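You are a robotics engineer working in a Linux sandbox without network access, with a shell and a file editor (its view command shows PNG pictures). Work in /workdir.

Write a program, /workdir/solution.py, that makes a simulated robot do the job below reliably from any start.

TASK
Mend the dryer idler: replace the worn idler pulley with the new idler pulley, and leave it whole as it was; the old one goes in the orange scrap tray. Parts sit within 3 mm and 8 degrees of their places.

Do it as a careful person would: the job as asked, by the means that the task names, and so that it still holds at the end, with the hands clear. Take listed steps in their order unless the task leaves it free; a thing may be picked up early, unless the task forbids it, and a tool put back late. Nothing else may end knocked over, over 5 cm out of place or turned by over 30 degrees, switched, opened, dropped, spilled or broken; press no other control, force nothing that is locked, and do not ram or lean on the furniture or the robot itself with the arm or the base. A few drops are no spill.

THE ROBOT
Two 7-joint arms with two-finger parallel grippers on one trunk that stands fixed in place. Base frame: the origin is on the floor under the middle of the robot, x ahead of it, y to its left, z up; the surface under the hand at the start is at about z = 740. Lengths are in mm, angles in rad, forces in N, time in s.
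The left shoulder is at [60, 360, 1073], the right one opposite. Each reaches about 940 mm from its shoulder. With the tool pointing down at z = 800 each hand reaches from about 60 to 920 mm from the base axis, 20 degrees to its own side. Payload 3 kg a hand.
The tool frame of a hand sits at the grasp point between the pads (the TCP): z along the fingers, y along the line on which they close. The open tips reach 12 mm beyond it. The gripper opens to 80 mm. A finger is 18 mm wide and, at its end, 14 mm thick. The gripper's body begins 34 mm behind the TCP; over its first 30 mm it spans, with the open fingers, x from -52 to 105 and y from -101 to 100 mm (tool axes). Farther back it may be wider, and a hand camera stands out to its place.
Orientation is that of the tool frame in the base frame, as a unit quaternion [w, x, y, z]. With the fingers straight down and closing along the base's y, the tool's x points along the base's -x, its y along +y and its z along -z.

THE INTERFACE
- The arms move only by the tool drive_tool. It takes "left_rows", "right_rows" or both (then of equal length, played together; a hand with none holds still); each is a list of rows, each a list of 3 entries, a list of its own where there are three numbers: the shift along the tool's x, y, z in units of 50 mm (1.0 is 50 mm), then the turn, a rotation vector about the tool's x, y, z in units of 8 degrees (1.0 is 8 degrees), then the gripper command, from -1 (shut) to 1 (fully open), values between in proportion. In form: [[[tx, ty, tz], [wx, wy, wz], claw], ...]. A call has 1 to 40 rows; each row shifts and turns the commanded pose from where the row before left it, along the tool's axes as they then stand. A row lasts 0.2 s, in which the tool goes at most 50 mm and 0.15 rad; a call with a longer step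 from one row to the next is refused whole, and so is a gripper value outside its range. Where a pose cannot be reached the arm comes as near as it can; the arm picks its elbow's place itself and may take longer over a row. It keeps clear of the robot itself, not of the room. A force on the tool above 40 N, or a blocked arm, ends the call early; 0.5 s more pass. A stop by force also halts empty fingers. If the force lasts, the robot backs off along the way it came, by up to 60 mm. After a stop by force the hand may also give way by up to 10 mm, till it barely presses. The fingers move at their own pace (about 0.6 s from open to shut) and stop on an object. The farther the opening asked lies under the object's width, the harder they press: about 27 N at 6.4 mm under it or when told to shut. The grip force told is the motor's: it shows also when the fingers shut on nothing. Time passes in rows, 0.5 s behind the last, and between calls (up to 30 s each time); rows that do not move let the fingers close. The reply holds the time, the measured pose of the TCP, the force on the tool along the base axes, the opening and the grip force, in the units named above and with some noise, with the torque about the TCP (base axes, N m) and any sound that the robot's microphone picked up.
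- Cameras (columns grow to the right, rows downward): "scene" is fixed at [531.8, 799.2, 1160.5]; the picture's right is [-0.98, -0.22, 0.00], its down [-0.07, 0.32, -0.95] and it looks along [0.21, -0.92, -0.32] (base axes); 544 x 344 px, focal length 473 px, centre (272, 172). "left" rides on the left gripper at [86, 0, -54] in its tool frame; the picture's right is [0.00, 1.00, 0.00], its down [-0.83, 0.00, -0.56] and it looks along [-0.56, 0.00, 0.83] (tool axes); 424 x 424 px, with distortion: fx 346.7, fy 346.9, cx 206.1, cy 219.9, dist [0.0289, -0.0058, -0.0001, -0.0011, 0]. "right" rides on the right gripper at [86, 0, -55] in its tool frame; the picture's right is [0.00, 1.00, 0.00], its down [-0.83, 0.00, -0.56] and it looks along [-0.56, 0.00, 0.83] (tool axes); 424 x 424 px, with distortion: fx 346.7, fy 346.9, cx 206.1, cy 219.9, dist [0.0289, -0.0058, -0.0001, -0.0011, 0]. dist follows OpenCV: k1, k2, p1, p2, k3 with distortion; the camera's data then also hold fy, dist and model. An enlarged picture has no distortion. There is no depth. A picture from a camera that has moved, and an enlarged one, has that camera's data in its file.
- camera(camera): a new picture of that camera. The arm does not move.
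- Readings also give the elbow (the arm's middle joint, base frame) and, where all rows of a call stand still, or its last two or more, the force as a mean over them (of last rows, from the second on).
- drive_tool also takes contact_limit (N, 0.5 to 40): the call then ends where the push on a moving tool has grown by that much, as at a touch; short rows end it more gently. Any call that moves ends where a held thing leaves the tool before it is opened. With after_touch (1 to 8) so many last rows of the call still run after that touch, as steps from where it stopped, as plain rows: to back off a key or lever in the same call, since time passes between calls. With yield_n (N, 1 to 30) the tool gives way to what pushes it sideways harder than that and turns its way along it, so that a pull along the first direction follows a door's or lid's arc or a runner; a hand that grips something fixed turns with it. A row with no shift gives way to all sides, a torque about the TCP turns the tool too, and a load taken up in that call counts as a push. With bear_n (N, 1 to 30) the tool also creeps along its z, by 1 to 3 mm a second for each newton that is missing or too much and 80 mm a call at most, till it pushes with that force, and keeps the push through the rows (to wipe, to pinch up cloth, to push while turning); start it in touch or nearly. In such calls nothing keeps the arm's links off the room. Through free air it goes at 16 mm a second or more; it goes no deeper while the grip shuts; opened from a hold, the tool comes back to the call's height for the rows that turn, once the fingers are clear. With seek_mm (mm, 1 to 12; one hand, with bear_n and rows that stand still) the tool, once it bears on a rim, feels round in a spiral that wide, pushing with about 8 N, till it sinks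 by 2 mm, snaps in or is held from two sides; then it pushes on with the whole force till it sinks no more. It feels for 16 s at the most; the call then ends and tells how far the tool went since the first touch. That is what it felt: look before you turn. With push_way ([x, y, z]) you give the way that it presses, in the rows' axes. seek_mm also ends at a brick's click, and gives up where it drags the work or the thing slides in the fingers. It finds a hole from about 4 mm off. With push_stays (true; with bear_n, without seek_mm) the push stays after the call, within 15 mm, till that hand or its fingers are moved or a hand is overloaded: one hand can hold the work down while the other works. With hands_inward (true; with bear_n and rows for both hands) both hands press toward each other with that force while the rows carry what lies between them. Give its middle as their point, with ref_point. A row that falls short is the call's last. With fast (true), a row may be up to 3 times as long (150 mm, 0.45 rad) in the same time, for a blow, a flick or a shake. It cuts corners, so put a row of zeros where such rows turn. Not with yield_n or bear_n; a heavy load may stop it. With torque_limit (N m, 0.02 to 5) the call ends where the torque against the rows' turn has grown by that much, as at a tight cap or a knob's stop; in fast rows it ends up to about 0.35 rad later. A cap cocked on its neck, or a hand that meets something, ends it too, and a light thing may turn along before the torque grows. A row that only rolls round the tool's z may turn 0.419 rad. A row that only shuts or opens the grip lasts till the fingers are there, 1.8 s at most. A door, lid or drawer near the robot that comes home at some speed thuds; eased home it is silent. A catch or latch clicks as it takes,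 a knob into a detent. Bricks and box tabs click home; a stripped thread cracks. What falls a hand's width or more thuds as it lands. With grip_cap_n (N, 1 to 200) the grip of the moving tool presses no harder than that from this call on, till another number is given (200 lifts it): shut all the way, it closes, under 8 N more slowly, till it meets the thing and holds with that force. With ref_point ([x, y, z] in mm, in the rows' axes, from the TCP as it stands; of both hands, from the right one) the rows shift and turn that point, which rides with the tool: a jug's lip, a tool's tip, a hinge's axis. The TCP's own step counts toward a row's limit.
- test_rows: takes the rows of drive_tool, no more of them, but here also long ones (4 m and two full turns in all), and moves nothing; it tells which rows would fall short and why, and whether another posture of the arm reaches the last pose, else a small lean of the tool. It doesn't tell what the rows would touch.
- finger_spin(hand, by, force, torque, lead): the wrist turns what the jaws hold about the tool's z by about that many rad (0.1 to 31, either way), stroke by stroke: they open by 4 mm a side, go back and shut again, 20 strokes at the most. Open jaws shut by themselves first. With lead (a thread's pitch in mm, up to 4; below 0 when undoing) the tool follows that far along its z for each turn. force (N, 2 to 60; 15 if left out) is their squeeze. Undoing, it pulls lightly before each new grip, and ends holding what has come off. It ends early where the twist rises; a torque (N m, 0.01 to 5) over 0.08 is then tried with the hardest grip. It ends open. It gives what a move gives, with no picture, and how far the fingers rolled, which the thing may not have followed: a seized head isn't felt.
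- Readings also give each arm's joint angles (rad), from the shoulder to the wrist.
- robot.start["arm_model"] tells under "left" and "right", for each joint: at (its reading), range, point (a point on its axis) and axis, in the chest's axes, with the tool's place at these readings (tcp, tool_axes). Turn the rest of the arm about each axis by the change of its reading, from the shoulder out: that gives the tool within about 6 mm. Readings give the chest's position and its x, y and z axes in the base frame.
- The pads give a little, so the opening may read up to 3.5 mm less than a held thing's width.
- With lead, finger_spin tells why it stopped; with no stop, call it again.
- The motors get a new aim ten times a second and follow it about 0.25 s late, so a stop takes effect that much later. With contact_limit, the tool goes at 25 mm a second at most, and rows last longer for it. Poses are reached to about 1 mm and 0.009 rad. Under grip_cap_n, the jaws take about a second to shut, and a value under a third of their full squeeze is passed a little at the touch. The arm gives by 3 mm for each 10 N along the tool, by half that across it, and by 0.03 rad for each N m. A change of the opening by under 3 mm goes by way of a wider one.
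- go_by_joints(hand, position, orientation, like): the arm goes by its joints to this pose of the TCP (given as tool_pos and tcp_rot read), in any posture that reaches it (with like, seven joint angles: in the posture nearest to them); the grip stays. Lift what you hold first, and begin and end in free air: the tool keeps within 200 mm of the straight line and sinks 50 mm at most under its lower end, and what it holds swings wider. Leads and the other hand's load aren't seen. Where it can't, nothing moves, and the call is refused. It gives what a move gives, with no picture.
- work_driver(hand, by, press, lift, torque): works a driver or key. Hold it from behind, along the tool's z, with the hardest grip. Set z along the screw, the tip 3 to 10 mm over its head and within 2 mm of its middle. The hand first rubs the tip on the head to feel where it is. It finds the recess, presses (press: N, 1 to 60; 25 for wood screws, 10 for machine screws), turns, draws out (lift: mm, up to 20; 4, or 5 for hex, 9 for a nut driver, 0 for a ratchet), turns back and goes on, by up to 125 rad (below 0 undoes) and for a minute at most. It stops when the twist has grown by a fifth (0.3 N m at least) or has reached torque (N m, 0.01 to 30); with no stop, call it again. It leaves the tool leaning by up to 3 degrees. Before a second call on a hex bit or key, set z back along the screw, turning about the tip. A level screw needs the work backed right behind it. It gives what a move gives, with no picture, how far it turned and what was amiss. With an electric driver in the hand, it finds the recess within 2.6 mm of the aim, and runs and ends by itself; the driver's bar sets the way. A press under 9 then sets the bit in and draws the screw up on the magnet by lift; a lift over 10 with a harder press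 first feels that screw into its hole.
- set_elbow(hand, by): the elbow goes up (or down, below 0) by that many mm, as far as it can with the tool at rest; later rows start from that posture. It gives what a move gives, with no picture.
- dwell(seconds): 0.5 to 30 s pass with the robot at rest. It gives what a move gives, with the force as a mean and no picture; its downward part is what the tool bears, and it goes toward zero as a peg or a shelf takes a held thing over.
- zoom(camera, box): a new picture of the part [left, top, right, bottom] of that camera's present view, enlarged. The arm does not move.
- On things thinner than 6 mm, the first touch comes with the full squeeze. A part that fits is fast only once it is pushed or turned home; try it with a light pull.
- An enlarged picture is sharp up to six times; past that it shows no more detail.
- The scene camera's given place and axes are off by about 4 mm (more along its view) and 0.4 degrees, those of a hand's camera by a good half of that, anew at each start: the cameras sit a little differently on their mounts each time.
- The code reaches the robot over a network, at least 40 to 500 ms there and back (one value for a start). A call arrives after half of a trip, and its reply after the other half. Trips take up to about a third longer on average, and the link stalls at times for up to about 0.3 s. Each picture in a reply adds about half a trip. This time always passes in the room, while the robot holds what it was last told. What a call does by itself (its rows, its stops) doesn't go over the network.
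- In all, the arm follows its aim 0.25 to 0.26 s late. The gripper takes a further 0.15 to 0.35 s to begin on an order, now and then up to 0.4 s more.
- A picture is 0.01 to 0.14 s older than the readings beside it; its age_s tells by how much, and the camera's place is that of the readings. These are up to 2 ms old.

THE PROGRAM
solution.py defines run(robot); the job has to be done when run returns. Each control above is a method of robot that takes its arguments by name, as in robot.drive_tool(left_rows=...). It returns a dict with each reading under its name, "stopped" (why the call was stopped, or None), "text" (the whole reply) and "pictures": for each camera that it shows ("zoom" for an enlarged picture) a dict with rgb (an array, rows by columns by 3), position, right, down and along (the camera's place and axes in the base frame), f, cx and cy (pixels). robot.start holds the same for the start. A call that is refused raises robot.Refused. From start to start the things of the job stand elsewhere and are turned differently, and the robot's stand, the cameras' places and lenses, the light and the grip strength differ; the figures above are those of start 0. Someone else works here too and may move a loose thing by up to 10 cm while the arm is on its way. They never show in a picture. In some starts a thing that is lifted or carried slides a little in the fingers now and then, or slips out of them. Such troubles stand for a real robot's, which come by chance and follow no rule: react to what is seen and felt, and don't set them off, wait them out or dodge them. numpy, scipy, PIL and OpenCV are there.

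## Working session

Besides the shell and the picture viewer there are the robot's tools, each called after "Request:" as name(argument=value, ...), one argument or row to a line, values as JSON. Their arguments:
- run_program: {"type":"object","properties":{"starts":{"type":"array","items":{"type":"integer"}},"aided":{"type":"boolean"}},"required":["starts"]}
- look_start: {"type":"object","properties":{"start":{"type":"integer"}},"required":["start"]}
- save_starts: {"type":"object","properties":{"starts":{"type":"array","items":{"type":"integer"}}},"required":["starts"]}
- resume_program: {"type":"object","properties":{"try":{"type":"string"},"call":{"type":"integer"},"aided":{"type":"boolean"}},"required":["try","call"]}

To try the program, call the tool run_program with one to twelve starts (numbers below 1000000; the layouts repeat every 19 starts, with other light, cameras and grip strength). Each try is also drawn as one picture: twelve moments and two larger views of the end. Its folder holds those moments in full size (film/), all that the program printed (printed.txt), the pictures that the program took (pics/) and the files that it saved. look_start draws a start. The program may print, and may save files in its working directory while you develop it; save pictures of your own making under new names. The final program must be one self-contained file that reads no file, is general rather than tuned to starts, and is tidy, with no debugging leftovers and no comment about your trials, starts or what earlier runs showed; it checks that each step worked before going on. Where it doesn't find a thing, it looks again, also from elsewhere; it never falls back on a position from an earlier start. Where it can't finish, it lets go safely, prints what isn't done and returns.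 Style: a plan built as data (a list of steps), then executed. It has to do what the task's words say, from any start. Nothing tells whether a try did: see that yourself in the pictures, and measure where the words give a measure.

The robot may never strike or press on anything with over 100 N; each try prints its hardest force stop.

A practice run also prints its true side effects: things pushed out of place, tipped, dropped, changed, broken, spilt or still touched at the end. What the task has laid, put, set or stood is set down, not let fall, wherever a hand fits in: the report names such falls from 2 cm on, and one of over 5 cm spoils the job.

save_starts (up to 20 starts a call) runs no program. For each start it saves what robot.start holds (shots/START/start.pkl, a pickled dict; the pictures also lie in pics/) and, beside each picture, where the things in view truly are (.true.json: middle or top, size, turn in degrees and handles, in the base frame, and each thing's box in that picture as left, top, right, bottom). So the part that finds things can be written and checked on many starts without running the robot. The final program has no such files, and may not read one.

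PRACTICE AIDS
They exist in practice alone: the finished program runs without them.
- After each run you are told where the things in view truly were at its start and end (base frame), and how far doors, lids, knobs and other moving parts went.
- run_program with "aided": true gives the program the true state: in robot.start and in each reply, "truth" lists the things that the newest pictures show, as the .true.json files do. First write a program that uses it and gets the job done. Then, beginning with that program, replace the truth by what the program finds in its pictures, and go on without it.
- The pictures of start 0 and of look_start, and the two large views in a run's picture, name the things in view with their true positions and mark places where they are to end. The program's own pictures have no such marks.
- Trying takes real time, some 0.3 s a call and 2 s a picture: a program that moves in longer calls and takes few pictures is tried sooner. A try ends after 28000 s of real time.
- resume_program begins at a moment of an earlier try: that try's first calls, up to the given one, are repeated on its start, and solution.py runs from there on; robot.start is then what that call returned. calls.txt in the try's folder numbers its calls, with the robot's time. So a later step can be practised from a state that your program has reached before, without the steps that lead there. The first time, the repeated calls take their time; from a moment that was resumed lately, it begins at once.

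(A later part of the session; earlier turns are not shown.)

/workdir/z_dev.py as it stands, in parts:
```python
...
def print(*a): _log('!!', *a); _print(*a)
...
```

Request:
run_program(
  starts=[301,302,303,304,305,306,307,308,309,310,311,312],
)

```text
start 301: the program ran to its end; ended at 218 s after 121 calls; force stops 0; side effects: none; picture: runs/016_start301/film.png
truly, at the start (base frame, mm): new idler pulley middle [694.0, -216.0, 761.0], turned 95.0 degrees; red retainer cap middle [660.0, 5.0, 804.0], turned -90.0 degrees; worn idler pulley middle [660.0, 5.0, 784.0], turned -90.0 degrees; scrap tray top [660.0, 218.0, 756.0], turned -90.0 degrees; orange scrap tray middle [660.0, 218.0, 767.0], turned -90.0 degrees; idler arm middle [660.0, 40.0, 778.0], turned -90.0 degrees; idler job board middle [650.0, 40.0, 746.0], turned -90.0 degrees; second window handle middle [1079.0, -193.0, 1027.0], turned to 0.0 degrees (shut 0.0, open 90.0)
truly, at the end (base frame, mm): new idler pulley middle [660.0, 5.0, 784.0], turned 65.0 degrees; red retainer cap middle [660.0, 5.0, 804.0], turned -90.0 degrees; worn idler pulley middle [658.0, 219.0, 767.0], turned -53.0 degrees; scrap tray top [660.0, 218.0, 756.0], turned -90.0 degrees; orange scrap tray middle [660.0, 218.0, 767.0], turned -90.0 degrees
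truly, parts that move: second window handle turns from 0 (shut) to 90 (open) degrees: 0 at the start, 0 to 0 on the way, 0 at the end
The new pulley is on the idler under its cap, and the worn one is in the scrap tray.

start 302: the program ran to its end; ended at 221 s after 127 calls; force stops 0; side effects: none; picture: runs/016_start302/film.png
truly, at the start (base frame, mm): new idler pulley middle [617.0, 14.0, 763.0], turned -95.0 degrees; red retainer cap middle [710.0, 5.0, 804.0], turned -90.0 degrees; worn idler pulley middle [710.0, 5.0, 784.0], turned -90.0 degrees; scrap tray top [710.0, 218.0, 756.0], turned -90.0 degrees; idler arm middle [710.0, 40.0, 778.0], turned -90.0 degrees; idler job board middle [700.0, 40.0, 746.0], turned -90.0 degrees; orange scrap tray middle [710.0, 218.0, 767.0], turned -90.0 degrees
truly, at the end (base frame, mm): new idler pulley middle [710.0, 5.0, 784.0], turned -145.0 degrees; red retainer cap middle [710.0, 5.0, 804.0], turned -150.0 degrees; worn idler pulley middle [712.0, 219.0, 767.0], turned -60.0 degrees; scrap tray top [710.0, 218.0, 756.0], turned -90.0 degrees; orange scrap tray middle [710.0, 218.0, 767.0], turned -90.0 degrees
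The new pulley is on the idler under its cap, and the worn one is in the scrap tray.

start 303: the program ran to its end; ended at 213 s after 128 calls; force stops 0; side effects: none; picture: runs/016_start303/film.png
truly, at the start (base frame, mm): new idler pulley middle [705.0, -168.0, 763.0], turned -109.0 degrees; red retainer cap middle [760.0, -45.0, 804.0], turned -90.0 degrees; worn idler pulley middle [760.0, -45.0, 784.0], turned -90.0 degrees; scrap tray top [760.0, 168.0, 756.0], turned -90.0 degrees; orange scrap tray middle [760.0, 168.0, 767.0], turned -90.0 degrees; idler arm middle [760.0, -10.0, 778.0], turned -90.0 degrees; idler job board middle [750.0, -10.0, 746.0], turned -90.0 degrees
truly, at the end (base frame, mm): new idler pulley middle [760.0, -45.0, 784.0], turned -23.0 degrees; red retainer cap middle [760.0, -45.0, 804.0], turned -169.0 degrees; worn idler pulley middle [760.0, 168.0, 767.0], turned -60.0 degrees; scrap tray top [760.0, 168.0, 756.0], turned -90.0 degrees; orange scrap tray middle [760.0, 168.0, 767.0], turned -90.0 degrees
The new pulley is on the idler under its cap, and the worn one is in the scrap tray.

start 304: the program ran to its end; ended at 198 s after 124 calls; force stops 0; side effects: none; picture: runs/016_start304/film.png
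truly, at the start (base frame, mm): new idler pulley middle [742.0, -196.0, 763.0], turned -172.0 degrees; red retainer cap middle [710.0, -45.0, 804.0], turned -90.0 degrees; worn idler pulley middle [710.0, -45.0, 784.0], turned -90.0 degrees; scrap tray top [710.0, 168.0, 756.0], turned -90.0 degrees; orange scrap tray middle [710.0, 168.0, 767.0], turned -90.0 degrees; idler arm middle [710.0, -10.0, 778.0], turned -90.0 degrees; idler job board middle [700.0, -10.0, 746.0], turned -90.0 degrees
truly, at the end (base frame, mm): new idler pulley middle [710.0, -45.0, 784.0], turned -123.0 degrees; red retainer cap middle [710.0, -45.0, 804.0], turned -77.0 degrees; worn idler pulley middle [709.0, 170.0, 767.0], turned -55.0 degrees; scrap tray top [710.0, 168.0, 756.0], turned -90.0 degrees; orange scrap tray middle [710.0, 168.0, 767.0], turned -90.0 degrees
The new pulley is on the idler under its cap, and the worn one is in the scrap tray.

start 305: the program ran to its end; ended at 212 s after 127 calls; force stops 0; side effects: none; picture: runs/016_start305/film.png
truly, at the start (base frame, mm): new idler pulley middle [718.0, -161.0, 763.0], turned -164.0 degrees; red retainer cap middle [710.0, 5.0, 804.0], turned -90.0 degrees; worn idler pulley middle [710.0, 5.0, 784.0], turned -90.0 degrees; scrap tray top [710.0, 218.0, 756.0], turned -90.0 degrees; orange scrap tray middle [710.0, 218.0, 767.0], turned -90.0 degrees; idler arm middle [710.0, 40.0, 778.0], turned -90.0 degrees; idler job board middle [700.0, 40.0, 746.0], turned -90.0 degrees; idler leaflet middle [960.0, 125.0, 873.0], turned -92.0 degrees
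truly, at the end (base frame, mm): new idler pulley middle [709.0, 5.0, 784.0], turned -94.0 degrees; red retainer cap middle [710.0, 5.0, 804.0], turned -141.0 degrees; worn idler pulley middle [710.0, 218.0, 767.0], turned -54.0 degrees; orange scrap tray middle [710.0, 218.0, 767.0], turned -90.0 degrees
The new pulley is on the idler under its cap, and the worn one is in the scrap tray.

start 306: the program ran to its end; ended at 222 s after 126 calls; force stops 0; side effects: none; picture: runs/016_start306/film.png
truly, at the start (base frame, mm): new idler pulley middle [656.0, -263.0, 763.0], turned 70.0 degrees; red retainer cap middle [760.0, -95.0, 804.0], turned -90.0 degrees; worn idler pulley middle [760.0, -95.0, 784.0], turned -90.0 degrees; scrap tray top [760.0, 118.0, 756.0], turned -90.0 degrees; orange scrap tray middle [760.0, 118.0, 767.0], turned -90.0 degrees; idler arm middle [760.0, -60.0, 778.0], turned -90.0 degrees; idler job board middle [750.0, -60.0, 746.0], turned -90.0 degrees
truly, at the end (base frame, mm): new idler pulley middle [760.0, -95.0, 784.0], turned 139.0 degrees; worn idler pulley middle [760.0, 118.0, 767.0], turned -101.0 degrees; scrap tray top [760.0, 118.0, 756.0], turned -90.0 degrees
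The new pulley is on the idler under its cap, and the worn one is in the scrap tray.

start 307: the program ran to its end; ended at 271 s after 129 calls; force stops 0; side effects: none; picture: runs/016_start307/film.png
truly, at the start (base frame, mm): new idler pulley middle [552.0, -26.0, 763.0], turned 7.0 degrees; red retainer cap middle [660.0, 55.0, 804.0], turned -90.0 degrees; worn idler pulley middle [660.0, 55.0, 784.0], turned -90.0 degrees; scrap tray top [660.0, 268.0, 756.0], turned -90.0 degrees; orange scrap tray middle [660.0, 268.0, 767.0], turned -90.0 degrees; idler arm middle [660.0, 90.0, 778.0], turned -90.0 degrees; idler job board middle [650.0, 90.0, 746.0], turned -90.0 degrees; idler leaflet middle [924.0, 203.0, 873.0], turned -92.0 degrees
truly, at the end (base frame, mm): new idler pulley middle [660.0, 55.0, 784.0], turned 32.0 degrees; red retainer cap middle [660.0, 55.0, 804.0], turned -117.0 degrees; worn idler pulley middle [661.0, 269.0, 767.0], turned -60.0 degrees; orange scrap tray middle [660.0, 268.0, 767.0], turned -90.0 degrees; idler arm middle [660.0, 90.0, 778.0], turned -90.0 degrees; idler job board middle [650.0, 90.0, 746.0], turned -90.0 degrees
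The new pulley is on the idler under its cap, and the worn one is in the scrap tray.

start 308: the program ran to its end; ended at 212 s after 125 calls; force stops 0; side effects: none; picture: runs/016_start308/film.png
truly, at the start (base frame, mm): new idler pulley middle [709.0, -178.0, 763.0], turned 102.0 degrees; red retainer cap middle [660.0, 5.0, 804.0], turned -90.0 degrees; worn idler pulley middle [660.0, 5.0, 784.0], turned -90.0 degrees; scrap tray top [660.0, 218.0, 756.0], turned -90.0 degrees; orange scrap tray middle [660.0, 218.0, 767.0], turned -90.0 degrees; idler arm middle [660.0, 40.0, 778.0], turned -90.0 degrees; idler job board middle [650.0, 40.0, 746.0], turned -90.0 degrees; idler leaflet middle [920.0, 146.0, 873.0], turned -87.0 degrees
truly, at the end (base frame, mm): new idler pulley middle [660.0, 5.0, 784.0], turned 142.0 degrees; red retainer cap middle [660.0, 5.0, 804.0], turned -90.0 degrees; worn idler pulley middle [658.0, 218.0, 767.0], turned -60.0 degrees; scrap tray top [660.0, 218.0, 756.0], turned -90.0 degrees; orange scrap tray middle [660.0, 218.0, 767.0], turned -90.0 degrees
truly, parts that move: second window handle turns from 0 (shut) to 90 (open) degrees: 0 at the start, 0 to 0 on the way, 0 at the end
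The new pulley is on the idler under its cap, and the worn one is in the scrap tray.

start 309: the program ran to its end; ended at 247 s after 125 calls; force stops 0; side effects: none; picture: runs/016_start309/film.png
truly, at the start (base frame, mm): new idler pulley middle [659.0, -56.0, 763.0], turned -177.0 degrees; red retainer cap middle [760.0, -45.0, 804.0], turned -90.0 degrees; worn idler pulley middle [760.0, -45.0, 784.0], turned -90.0 degrees; scrap tray top [760.0, 168.0, 756.0], turned -90.0 degrees; idler arm middle [760.0, -10.0, 778.0], turned -90.0 degrees; idler job board middle [750.0, -10.0, 746.0], turned -90.0 degrees; orange scrap tray middle [760.0, 168.0, 767.0], turned -90.0 degrees
truly, at the end (base frame, mm): new idler pulley middle [760.0, -44.0, 784.0], turned -99.0 degrees; red retainer cap middle [760.0, -45.0, 804.0], turned -19.0 degrees; worn idler pulley middle [761.0, 168.0, 767.0], turned -60.0 degrees; scrap tray top [760.0, 168.0, 756.0], turned -90.0 degrees; orange scrap tray middle [760.0, 168.0, 767.0], turned -90.0 degrees
The new pulley is on the idler under its cap, and the worn one is in the scrap tray.

start 310: the program ran to its end; ended at 201 s after 133 calls; force stops 0; side effects: none; picture: runs/016_start310/film.png
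truly, at the start (base frame, mm): new idler pulley middle [617.0, -280.0, 763.0], turned -56.0 degrees; red retainer cap middle [660.0, -145.0, 804.0], turned -90.0 degrees; worn idler pulley middle [660.0, -145.0, 784.0], turned -90.0 degrees; scrap tray top [660.0, 68.0, 756.0], turned -90.0 degrees; orange scrap tray middle [660.0, 68.0, 767.0], turned -90.0 degrees; idler arm middle [660.0, -110.0, 778.0], turned -90.0 degrees; idler job board middle [650.0, -110.0, 746.0], turned -90.0 degrees; idler leaflet middle [913.0, 27.0, 873.0], turned -93.0 degrees
truly, at the end (base frame, mm): new idler pulley middle [660.0, -145.0, 784.0], turned -7.0 degrees; worn idler pulley middle [660.0, 68.0, 767.0], turned -100.0 degrees; scrap tray top [660.0, 68.0, 756.0], turned -90.0 degrees; idler arm middle [660.0, -110.0, 778.0], turned -90.0 degrees; idler job board middle [650.0, -110.0, 746.0], turned -90.0 degrees; orange scrap tray middle [660.0, 68.0, 767.0], turned -90.0 degrees
While trying to put the new pulley on the shaft: the new pulley slipped out of the fingers.
The new pulley is on the idler under its cap, and the worn one is in the scrap tray.

start 311: the program ran to its end; ended at 199 s after 120 calls; force stops 0; side effects: none; picture: runs/016_start311/film.png
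truly, at the start (base frame, mm): new idler pulley middle [696.0, -165.0, 762.0], turned 11.0 degrees; red retainer cap middle [710.0, 55.0, 804.0], turned -90.0 degrees; worn idler pulley middle [710.0, 55.0, 784.0], turned -90.0 degrees; scrap tray top [710.0, 268.0, 756.0], turned -90.0 degrees; orange scrap tray middle [710.0, 268.0, 767.0], turned -90.0 degrees; idler arm middle [710.0, 90.0, 778.0], turned -90.0 degrees; idler job board middle [700.0, 90.0, 746.0], turned -90.0 degrees
truly, at the end (base frame, mm): new idler pulley middle [710.0, 56.0, 784.0], turned 153.0 degrees; red retainer cap middle [710.0, 55.0, 804.0], turned -121.0 degrees; worn idler pulley middle [711.0, 269.0, 767.0], turned -60.0 degrees; scrap tray top [710.0, 268.0, 756.0], turned -90.0 degrees; orange scrap tray middle [710.0, 268.0, 767.0], turned -90.0 degrees; idler arm middle [710.0, 90.0, 778.0], turned -90.0 degrees; idler job board middle [700.0, 90.0, 746.0], turned -90.0 degrees
The new pulley is on the idler under its cap, and the worn one is in the scrap tray.

start 312: the program ran to its end; ended at 254 s after 135 calls; force stops 0; side effects: none; picture: runs/016_start312/film.png
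truly, at the start (base frame, mm): new idler pulley middle [751.0, -153.0, 763.0], turned 69.0 degrees; red retainer cap middle [760.0, -45.0, 804.0], turned -90.0 degrees; worn idler pulley middle [760.0, -45.0, 784.0], turned -90.0 degrees; scrap tray top [760.0, 168.0, 756.0], turned -90.0 degrees; orange scrap tray middle [760.0, 168.0, 767.0], turned -90.0 degrees; idler arm middle [760.0, -10.0, 778.0], turned -90.0 degrees; idler job board middle [750.0, -10.0, 746.0], turned -90.0 degrees
truly, at the end (base frame, mm): new idler pulley middle [759.0, -45.0, 784.0], turned 123.0 degrees; red retainer cap middle [760.0, -45.0, 804.0], turned 4.0 degrees; worn idler pulley middle [760.0, 169.0, 767.0], turned -60.0 degrees; orange scrap tray middle [760.0, 168.0, 767.0], turned -90.0 degrees
While trying to put the new pulley on the shaft: the new pulley slipped out of the fingers.
The new pulley is on the idler under its cap, and the worn one is in the scrap tray.
```

View /workdir/runs/016_start306/film.png

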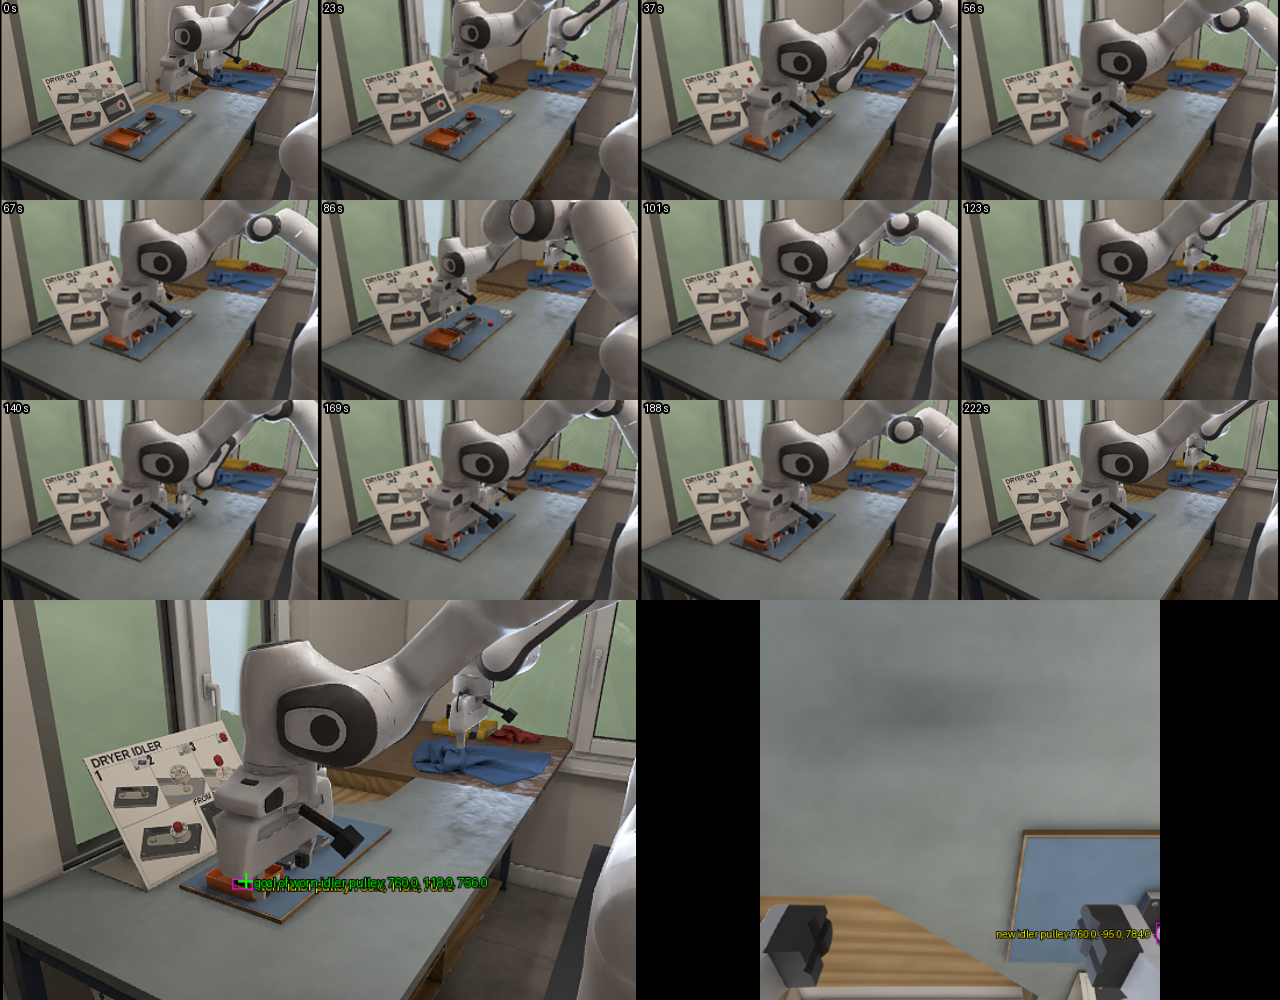

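View /workdir/runs/016_start310/film.png

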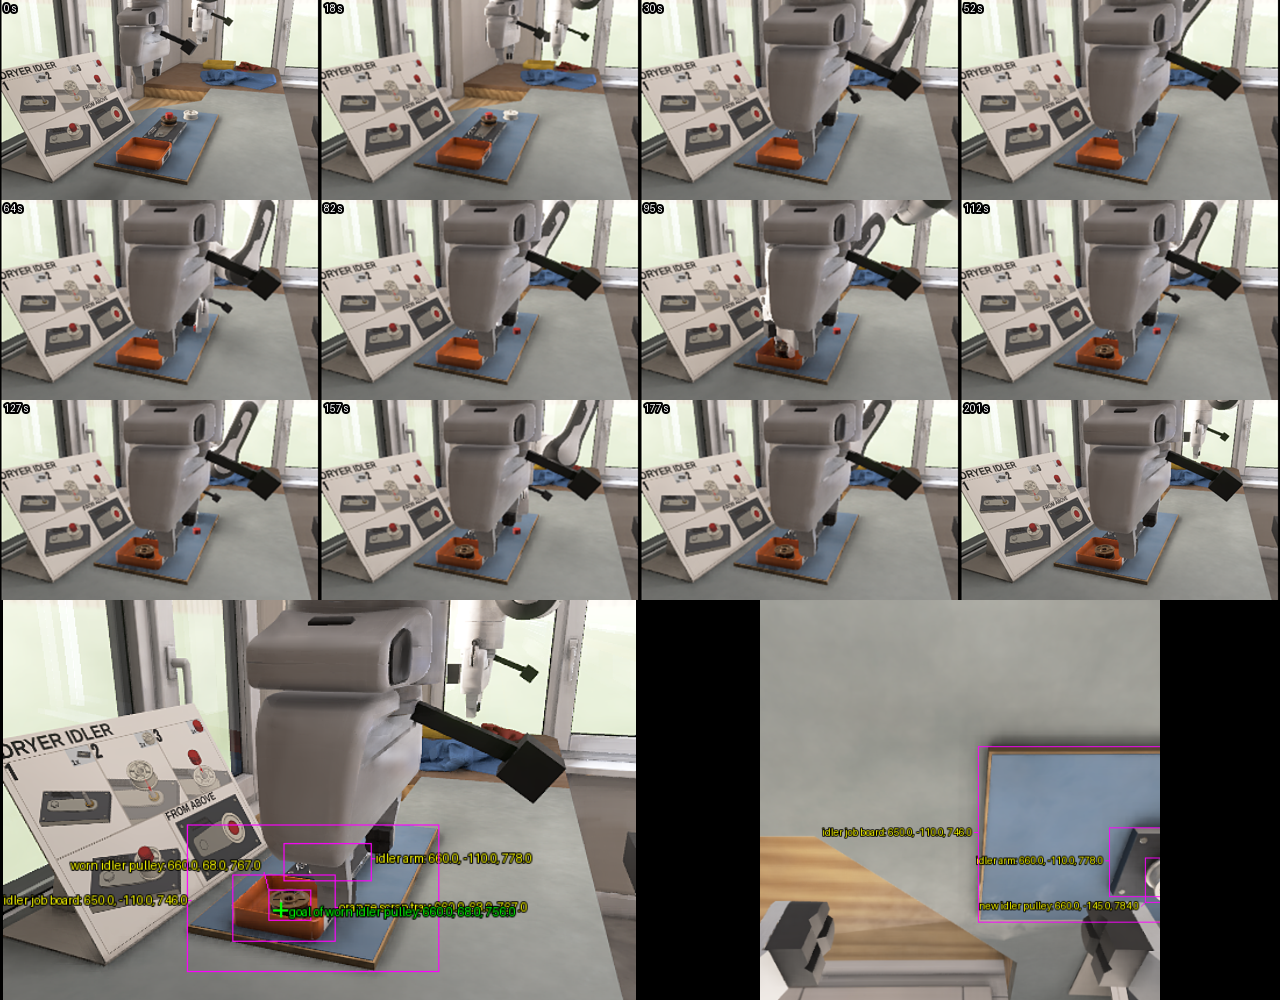

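```bash
cd /workdir && for s in 306 310 312; do ls runs/016_start$s runs/016_start$s/film; ls runs/016_start$s/pics | tail -6; done
```

```text
runs/016_start306:
calls.txt
film
film.png
pics
printed.txt
solution.py

runs/016_start306/film:
00_0s.png
01_23s.png
02_37s.png
03_56s.png
04_67s.png
05_86s.png
06_101s.png
07_123s.png
08_140s.png
09_169s.png
10_188s.png
11_222s.png
146_left.json
146_left.png
148_left.json
148_left.png
152_right.json
152_right.png
runs/016_start310:
calls.txt
film
film.png
pics
printed.txt
solution.py

runs/016_start310/film:
00_0s.png
01_18s.png
02_30s.png
03_52s.png
04_64s.png
05_82s.png
06_95s.png
07_112s.png
08_127s.png
09_157s.png
10_177s.png
11_201s.png
153_left.json
153_left.png
155_left.json
155_left.png
158_right.json
158_right.png
runs/016_start312:
calls.txt
film
film.png
pics
printed.txt
solution.py

runs/016_start312/film:
00_0s.png
01_22s.png
02_42s.png
03_56s.png
04_74s.png
05_94s.png
06_113s.png
07_136s.png
08_162s.png
09_187s.png
10_218s.png
11_254s.png
160_left.json
160_left.png
162_left.json
162_left.png
164_left.json
164_left.png
```

```bash
cd /workdir && cat > lastpics.py <<'EOF'
import sys, glob, os
from PIL import Image, ImageDraw
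dirs = sorted(glob.glob(f'runs/{sys.argv[1]}_start*'))
tiles = []
for d in dirs:
    pics = sorted(p for p in glob.glob(d + '/pics/*.png') if not p.endswith('scene.png'))
    row = []
    for p in pics[-2:]:
        im = Image.open(p).convert('RGB').crop((92, 100, 332, 340))
        ImageDraw.Draw(im).text((4, 4), d[-3:] + ' ' + os.path.basename(p), fill=(255, 255, 0))
        row.append(im)
    tiles += row
W = 6
sheet = Image.new('RGB', (240 * W, 240 * ((len(tiles) + W - 1) // W)))
for i, t in enumerate(tiles):
    sheet.paste(t, (240 * (i % W), 240 * (i // W)))
sheet.save(f'sheet_{sys.argv[1]}.png')
EOF
python lastpics.py 016; grep -h -i "heard" runs/016_start31[02]/calls.txt | head; head -5 runs/016_start310/calls.txt
```

```text
1 1.6 s drive_tool
2 3.3 s drive_tool
3 3.4 s camera
4 6.2 s drive_tool
5 6.2 s camera
```

View /workdir/sheet_016.png

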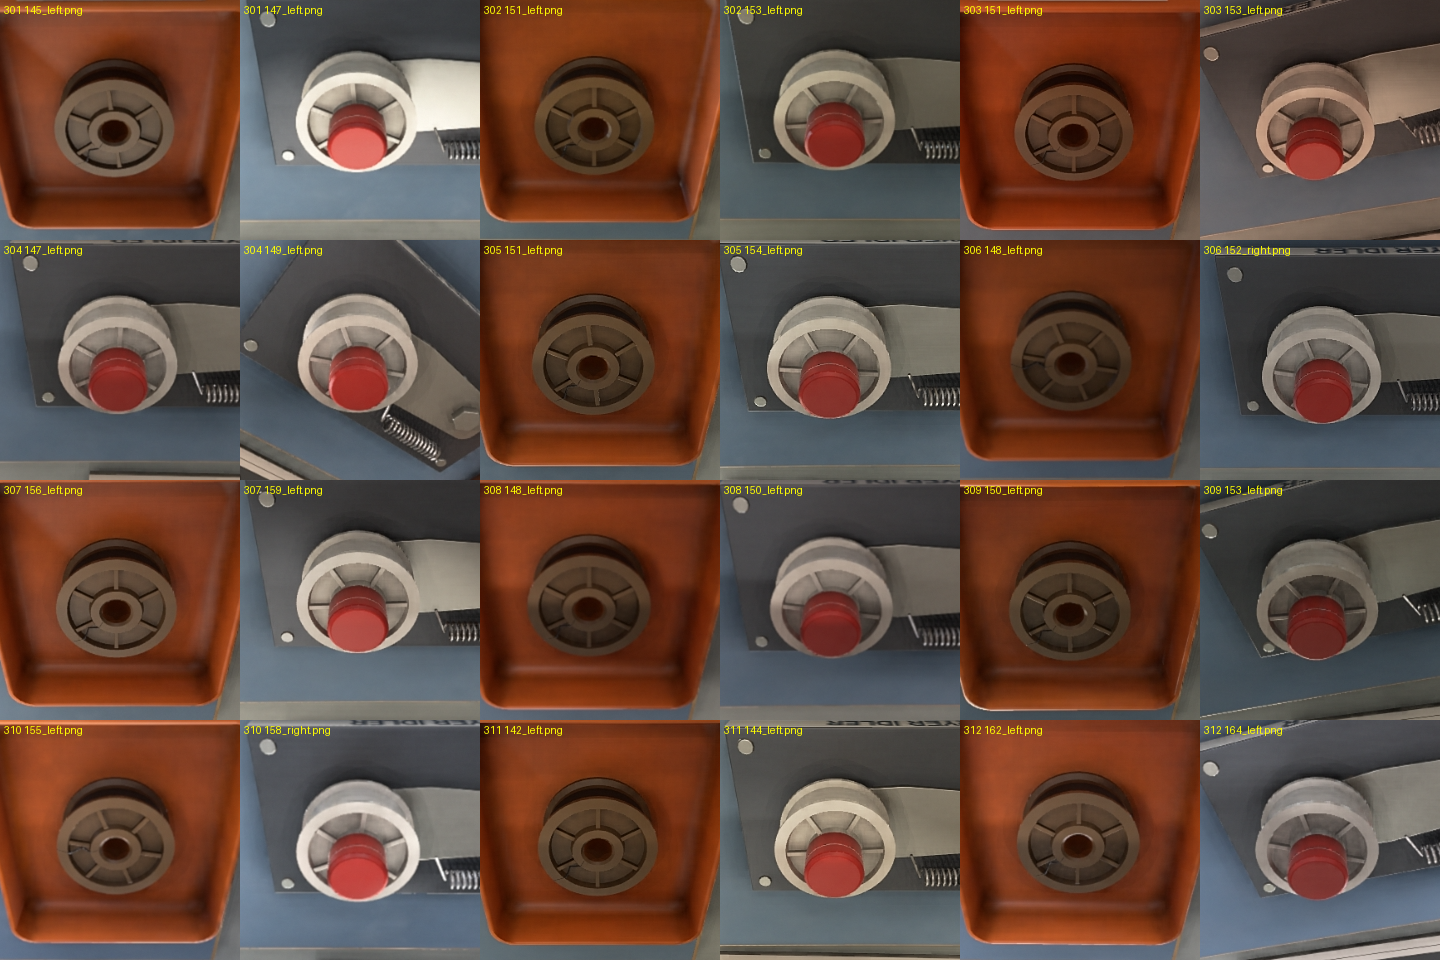

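Request:
run_program(
  starts=[313,314,315,316,317,318,319,4120,5231,6342,7453,8564],
)

```text
start 313: the program ran to its end; ended at 225 s after 130 calls; force stops 0; side effects: none; picture: runs/017_start313/film.png
truly, at the start (base frame, mm): new idler pulley middle [743.0, -182.0, 763.0], turned 99.0 degrees; red retainer cap middle [710.0, -45.0, 804.0], turned -90.0 degrees; worn idler pulley middle [710.0, -45.0, 784.0], turned -90.0 degrees; scrap tray top [710.0, 168.0, 756.0], turned -90.0 degrees; orange scrap tray middle [710.0, 168.0, 767.0], turned -90.0 degrees; idler arm middle [710.0, -10.0, 778.0], turned -90.0 degrees; idler job board middle [700.0, -10.0, 746.0], turned -90.0 degrees
truly, at the end (base frame, mm): new idler pulley middle [709.0, -44.0, 784.0], turned 140.0 degrees; red retainer cap middle [710.0, -44.0, 804.0], turned -90.0 degrees; worn idler pulley middle [711.0, 169.0, 767.0], turned -60.0 degrees; orange scrap tray middle [710.0, 168.0, 767.0], turned -90.0 degrees
truly, parts that move: second window handle turns from 0 (shut) to 90 (open) degrees: 0 at the start, 0 to 0 on the way, 0 at the end
The new pulley is on the idler under its cap, and the worn one is in the scrap tray.

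start 314: the program ran to its end; ended at 250 s after 158 calls; force stops 0; side effects: none; picture: runs/017_start314/film.png
truly, at the start (base frame, mm): new idler pulley middle [699.0, -249.0, 763.0], turned -117.0 degrees; red retainer cap middle [710.0, -45.0, 804.0], turned -90.0 degrees; worn idler pulley middle [710.0, -45.0, 784.0], turned -90.0 degrees; scrap tray top [710.0, 168.0, 756.0], turned -90.0 degrees; orange scrap tray middle [710.0, 168.0, 767.0], turned -90.0 degrees; idler arm middle [710.0, -10.0, 778.0], turned -90.0 degrees; idler job board middle [700.0, -10.0, 746.0], turned -90.0 degrees
truly, at the end (base frame, mm): new idler pulley middle [710.0, -45.0, 784.0], turned -80.0 degrees; red retainer cap middle [710.0, -45.0, 804.0], turned -90.0 degrees; worn idler pulley middle [710.0, 168.0, 767.0], turned -60.0 degrees; scrap tray top [710.0, 168.0, 756.0], turned -90.0 degrees; orange scrap tray middle [710.0, 168.0, 767.0], turned -90.0 degrees
While trying to put the new pulley on the shaft: the new pulley slipped out of the fingers.
While trying to put the new pulley on the shaft: the new pulley slipped out of the fingers.
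The new pulley is on the idler under its cap, and the worn one is in the scrap tray.

start 315: the program ran to its end; ended at 218 s after 119 calls; force stops 0; side effects: none; picture: runs/017_start315/film.png
truly, at the start (base frame, mm): new idler pulley middle [662.0, -134.0, 763.0], turned 10.0 degrees; red retainer cap middle [760.0, 5.0, 804.0], turned -90.0 degrees; worn idler pulley middle [760.0, 5.0, 784.0], turned -90.0 degrees; scrap tray top [760.0, 218.0, 756.0], turned -90.0 degrees; orange scrap tray middle [760.0, 218.0, 767.0], turned -90.0 degrees; idler arm middle [760.0, 40.0, 778.0], turned -90.0 degrees; idler job board middle [750.0, 40.0, 746.0], turned -90.0 degrees
truly, at the end (base frame, mm): new idler pulley middle [760.0, 5.0, 784.0], turned 49.0 degrees; red retainer cap middle [760.0, 5.0, 804.0], turned -90.0 degrees; worn idler pulley middle [760.0, 219.0, 767.0], turned -60.0 degrees; scrap tray top [760.0, 218.0, 756.0], turned -90.0 degrees; orange scrap tray middle [760.0, 218.0, 767.0], turned -90.0 degrees
The new pulley is on the idler under its cap, and the worn one is in the scrap tray.

start 316: the program ran to its end; ended at 223 s after 124 calls; force stops 0; side effects: none; picture: runs/017_start316/film.png
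truly, at the start (base frame, mm): new idler pulley middle [651.0, -144.0, 763.0], turned 76.0 degrees; red retainer cap middle [760.0, -45.0, 804.0], turned -90.0 degrees; worn idler pulley middle [760.0, -45.0, 784.0], turned -90.0 degrees; scrap tray top [760.0, 168.0, 756.0], turned -90.0 degrees; orange scrap tray middle [760.0, 168.0, 767.0], turned -90.0 degrees; idler arm middle [760.0, -10.0, 778.0], turned -90.0 degrees; idler job board middle [750.0, -10.0, 746.0], turned -90.0 degrees
truly, at the end (base frame, mm): new idler pulley middle [759.0, -44.0, 784.0], turned 156.0 degrees; red retainer cap middle [760.0, -45.0, 804.0], turned -10.0 degrees; worn idler pulley middle [761.0, 170.0, 767.0], turned -59.0 degrees; orange scrap tray middle [760.0, 168.0, 767.0], turned -90.0 degrees
The new pulley is on the idler under its cap, and the worn one is in the scrap tray.

start 317: the program ran to its end; ended at 235 s after 118 calls; force stops 0; side effects: none; picture: runs/017_start317/film.png
truly, at the start (base frame, mm): new idler pulley middle [638.0, -120.0, 763.0], turned 12.0 degrees; red retainer cap middle [710.0, 5.0, 804.0], turned -90.0 degrees; worn idler pulley middle [710.0, 5.0, 784.0], turned -90.0 degrees; scrap tray top [710.0, 218.0, 756.0], turned -90.0 degrees; idler arm middle [710.0, 40.0, 778.0], turned -90.0 degrees; idler job board middle [700.0, 40.0, 746.0], turned -90.0 degrees; orange scrap tray middle [710.0, 218.0, 767.0], turned -90.0 degrees
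truly, at the end (base frame, mm): new idler pulley middle [711.0, 5.0, 784.0], turned 72.0 degrees; red retainer cap middle [710.0, 5.0, 804.0], turned -40.0 degrees; worn idler pulley middle [711.0, 219.0, 767.0], turned -59.0 degrees; scrap tray top [710.0, 218.0, 756.0], turned -90.0 degrees; orange scrap tray middle [710.0, 218.0, 767.0], turned -90.0 degrees
The new pulley is on the idler under its cap, and the worn one is in the scrap tray.

start 318: the program ran to its end; ended at 316 s after 147 calls; force stops 0; side effects: none; picture: runs/017_start318/film.png
truly, at the start (base frame, mm): new idler pulley middle [782.0, -289.0, 763.0], turned -168.0 degrees; red retainer cap middle [760.0, -95.0, 804.0], turned -90.0 degrees; worn idler pulley middle [760.0, -95.0, 784.0], turned -90.0 degrees; scrap tray top [760.0, 118.0, 756.0], turned -90.0 degrees; orange scrap tray middle [760.0, 118.0, 767.0], turned -90.0 degrees; idler arm middle [760.0, -60.0, 778.0], turned -90.0 degrees; idler job board middle [750.0, -60.0, 746.0], turned -90.0 degrees
truly, at the end (base frame, mm): new idler pulley middle [760.0, -95.0, 784.0], turned -100.0 degrees; red retainer cap middle [760.0, -95.0, 804.0], turned -137.0 degrees; worn idler pulley middle [760.0, 118.0, 767.0], turned -128.0 degrees; scrap tray top [760.0, 118.0, 756.0], turned -90.0 degrees
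truly, parts that move: second window handle turns from 0 (shut) to 90 (open) degrees: 0 at the start, 0 to 0 on the way, 0 at the end
While trying to lay the worn pulley in the scrap tray: the worn pulley slipped out of the fingers.
The new pulley is on the idler under its cap, and the worn one is in the scrap tray.

start 319: the program ran to its end; ended at 200 s after 125 calls; force stops 0; side effects: none; picture: runs/017_start319/film.png
truly, at the start (base frame, mm): new idler pulley middle [645.0, -304.0, 763.0], turned 99.0 degrees; red retainer cap middle [710.0, -145.0, 804.0], turned -90.0 degrees; worn idler pulley middle [710.0, -145.0, 784.0], turned -90.0 degrees; scrap tray top [710.0, 68.0, 756.0], turned -90.0 degrees; orange scrap tray middle [710.0, 68.0, 767.0], turned -90.0 degrees; idler arm middle [710.0, -110.0, 778.0], turned -90.0 degrees; idler job board middle [700.0, -110.0, 746.0], turned -90.0 degrees; idler leaflet middle [966.0, 3.0, 873.0], turned -92.0 degrees
truly, at the end (base frame, mm): new idler pulley middle [709.0, -145.0, 784.0], turned 152.0 degrees; red retainer cap middle [709.0, -145.0, 804.0], turned -90.0 degrees; worn idler pulley middle [710.0, 68.0, 767.0], turned -101.0 degrees; scrap tray top [710.0, 68.0, 756.0], turned -90.0 degrees; idler arm middle [710.0, -110.0, 778.0], turned -90.0 degrees; idler job board middle [700.0, -110.0, 746.0], turned -90.0 degrees
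The new pulley is on the idler under its cap, and the worn one is in the scrap tray.

start 4120: the program ran to its end; ended at 246 s after 135 calls; force stops 0; side effects: none; picture: runs/017_start4120/film.png
truly, at the start (base frame, mm): new idler pulley middle [694.0, -216.0, 761.0], turned 95.0 degrees; red retainer cap middle [660.0, 5.0, 804.0], turned -90.0 degrees; worn idler pulley middle [660.0, 5.0, 784.0], turned -90.0 degrees; scrap tray top [660.0, 218.0, 756.0], turned -90.0 degrees; orange scrap tray middle [660.0, 218.0, 767.0], turned -90.0 degrees; idler arm middle [660.0, 40.0, 778.0], turned -90.0 degrees; idler job board middle [650.0, 40.0, 746.0], turned -90.0 degrees; idler leaflet middle [916.0, 93.0, 873.0], turned -89.0 degrees
truly, at the end (base frame, mm): new idler pulley middle [660.0, 5.0, 784.0], turned 59.0 degrees; red retainer cap middle [660.0, 5.0, 804.0], turned -91.0 degrees; worn idler pulley middle [659.0, 219.0, 767.0], turned -60.0 degrees; scrap tray top [660.0, 218.0, 756.0], turned -90.0 degrees; orange scrap tray middle [660.0, 218.0, 767.0], turned -90.0 degrees
truly, parts that move: second window handle turns from 0 (shut) to 90 (open) degrees: 0 at the start, 0 to 0 on the way, 0 at the end
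The new pulley is on the idler under its cap, and the worn one is in the scrap tray.

start 5231: the program ran to its end; ended at 229 s after 131 calls; force stops 0; side effects: none; picture: runs/017_start5231/film.png
truly, at the start (base frame, mm): new idler pulley middle [617.0, -280.0, 763.0], turned -56.0 degrees; red retainer cap middle [660.0, -145.0, 804.0], turned -90.0 degrees; worn idler pulley middle [660.0, -145.0, 784.0], turned -90.0 degrees; scrap tray top [660.0, 68.0, 756.0], turned -90.0 degrees; orange scrap tray middle [660.0, 68.0, 767.0], turned -90.0 degrees; idler leaflet middle [913.0, 27.0, 873.0], turned -93.0 degrees; idler arm middle [660.0, -110.0, 778.0], turned -90.0 degrees; idler job board middle [650.0, -110.0, 746.0], turned -90.0 degrees
truly, at the end (base frame, mm): new idler pulley middle [660.0, -145.0, 784.0], turned -6.0 degrees; red retainer cap middle [660.0, -145.0, 804.0], turned -88.0 degrees; worn idler pulley middle [660.0, 67.0, 767.0], turned -103.0 degrees; scrap tray top [660.0, 68.0, 756.0], turned -90.0 degrees; idler arm middle [660.0, -110.0, 778.0], turned -90.0 degrees; idler job board middle [650.0, -110.0, 746.0], turned -90.0 degrees; orange scrap tray middle [660.0, 68.0, 767.0], turned -90.0 degrees
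The new pulley is on the idler under its cap, and the worn one is in the scrap tray.

start 6342: the program ran to its end; ended at 203 s after 123 calls; force stops 0; side effects: none; picture: runs/017_start6342/film.png
truly, at the start (base frame, mm): new idler pulley middle [645.0, -304.0, 763.0], turned 99.0 degrees; red retainer cap middle [710.0, -145.0, 804.0], turned -90.0 degrees; worn idler pulley middle [710.0, -145.0, 784.0], turned -90.0 degrees; scrap tray top [710.0, 68.0, 756.0], turned -90.0 degrees; orange scrap tray middle [710.0, 68.0, 767.0], turned -90.0 degrees; idler arm middle [710.0, -110.0, 778.0], turned -90.0 degrees; idler job board middle [700.0, -110.0, 746.0], turned -90.0 degrees
truly, at the end (base frame, mm): new idler pulley middle [710.0, -144.0, 784.0], turned 148.0 degrees; red retainer cap middle [710.0, -145.0, 804.0], turned -89.0 degrees; worn idler pulley middle [711.0, 66.0, 767.0], turned -100.0 degrees; scrap tray top [710.0, 68.0, 756.0], turned -90.0 degrees; idler arm middle [710.0, -110.0, 778.0], turned -90.0 degrees; idler job board middle [700.0, -110.0, 746.0], turned -90.0 degrees
The new pulley is on the idler under its cap, and the worn one is in the scrap tray.

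start 7453: the program ran to its end; ended at 216 s after 124 calls; force stops 0; side effects: none; picture: runs/017_start7453/film.png
truly, at the start (base frame, mm): new idler pulley middle [659.0, -56.0, 763.0], turned -178.0 degrees; red retainer cap middle [760.0, -45.0, 804.0], turned -90.0 degrees; worn idler pulley middle [760.0, -45.0, 784.0], turned -90.0 degrees; scrap tray top [760.0, 168.0, 756.0], turned -90.0 degrees; orange scrap tray middle [760.0, 168.0, 767.0], turned -90.0 degrees; idler arm middle [760.0, -10.0, 778.0], turned -90.0 degrees; idler job board middle [750.0, -10.0, 746.0], turned -90.0 degrees
truly, at the end (base frame, mm): new idler pulley middle [760.0, -45.0, 784.0], turned -107.0 degrees; red retainer cap middle [760.0, -45.0, 804.0], turned -10.0 degrees; worn idler pulley middle [761.0, 169.0, 767.0], turned -60.0 degrees; scrap tray top [760.0, 168.0, 756.0], turned -90.0 degrees; orange scrap tray middle [760.0, 168.0, 767.0], turned -90.0 degrees
The new pulley is on the idler under its cap, and the worn one is in the scrap tray.

start 8564: the program ran to its end; ended at 222 s after 123 calls; force stops 0; side effects: none; picture: runs/017_start8564/film.png
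truly, at the start (base frame, mm): new idler pulley middle [782.0, -289.0, 763.0], turned -168.0 degrees; red retainer cap middle [760.0, -95.0, 804.0], turned -90.0 degrees; worn idler pulley middle [760.0, -95.0, 784.0], turned -90.0 degrees; scrap tray top [760.0, 118.0, 756.0], turned -90.0 degrees; orange scrap tray middle [760.0, 118.0, 767.0], turned -90.0 degrees; idler arm middle [760.0, -60.0, 778.0], turned -90.0 degrees; idler job board middle [750.0, -60.0, 746.0], turned -90.0 degrees; idler leaflet middle [1003.0, 51.0, 873.0], turned -89.0 degrees
truly, at the end (base frame, mm): new idler pulley middle [760.0, -95.0, 784.0], turned -110.0 degrees; red retainer cap middle [760.0, -95.0, 804.0], turned -150.0 degrees; worn idler pulley middle [757.0, 117.0, 767.0], turned -100.0 degrees; scrap tray top [760.0, 118.0, 756.0], turned -90.0 degrees
truly, parts that move: second window handle turns from 0 (shut) to 90 (open) degrees: 0 at the start, 0 to 0 on the way, 0 at the end
The new pulley is on the idler under its cap, and the worn one is in the scrap tray.
```

```bash
cd /workdir && python lastpics.py 017; md5sum solution.py runs/016_start301/solution.py runs/017_start8564/solution.py; grep -il "while trying" runs/01[67]_*/printed.txt; python -c "print(sorted({s%19 for s in list(range(301,320))+[4120,5231,6342,7453,8564]}))"
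```

```text
106f6a4b220ca956db88953d0d8aff87  solution.py
106f6a4b220ca956db88953d0d8aff87  runs/016_start301/solution.py
106f6a4b220ca956db88953d0d8aff87  runs/017_start8564/solution.py
runs/016_start310/printed.txt
runs/016_start312/printed.txt
runs/017_start314/printed.txt
runs/017_start318/printed.txt
[0, 1, 2, 3, 4, 5, 6, 7, 8, 9, 10, 11, 12, 13, 14, 15, 16, 17, 18]
```

View /workdir/sheet_017.png

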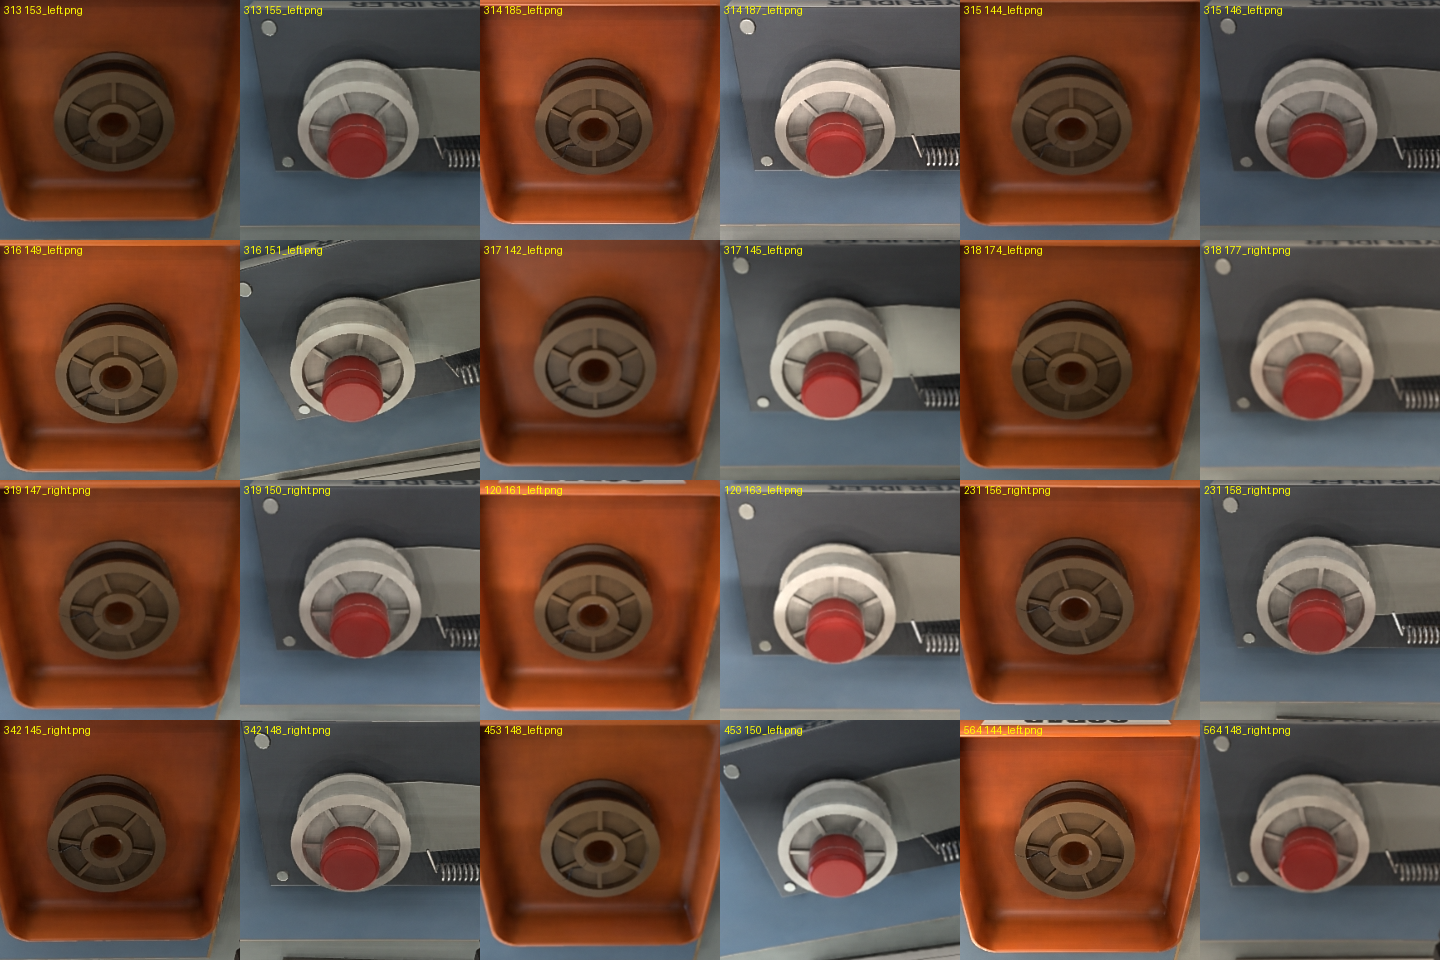

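View /workdir/runs/017_start318/film.png

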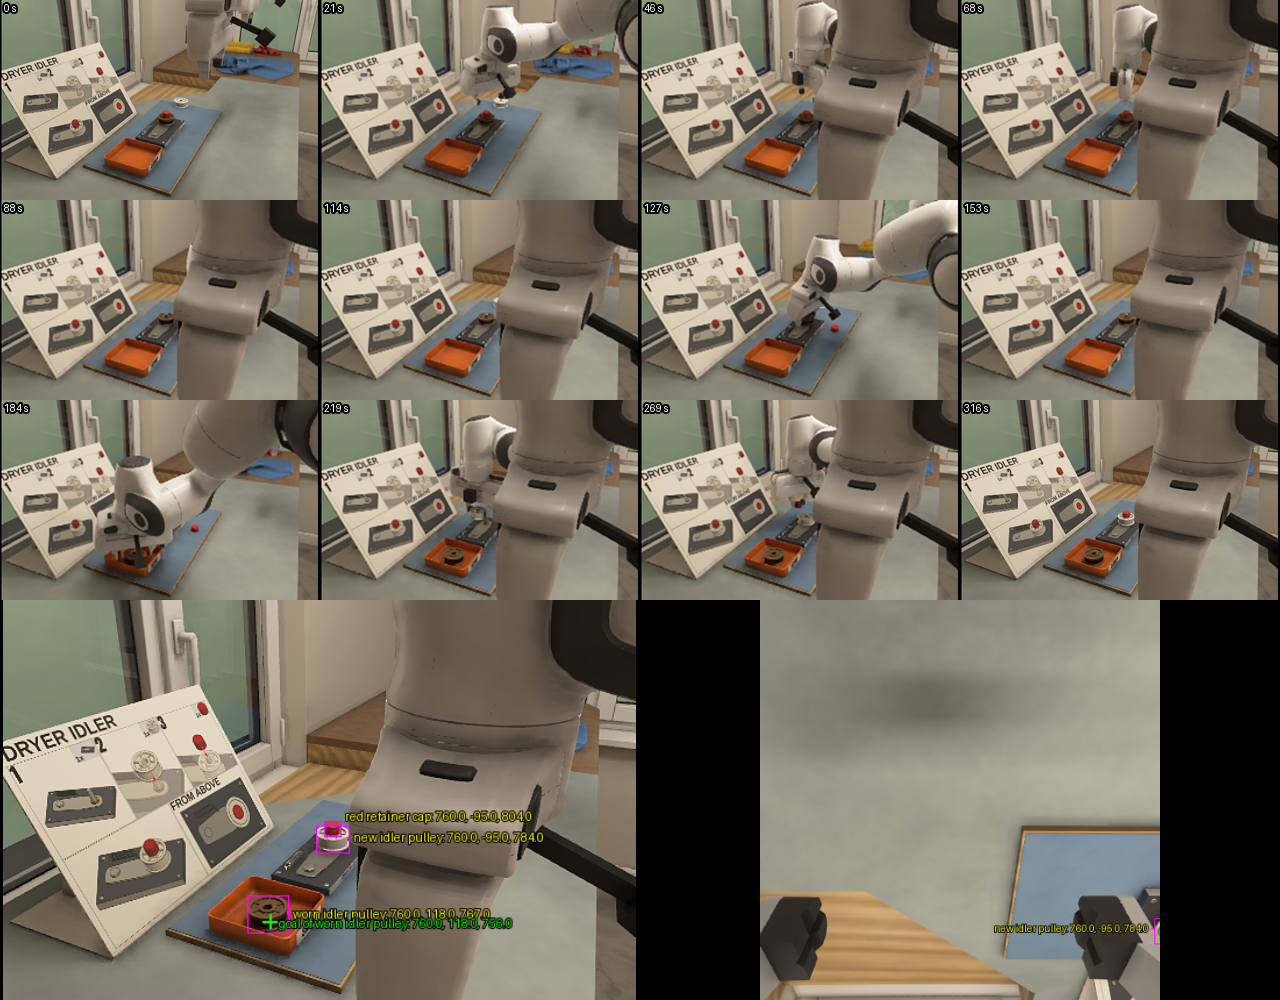

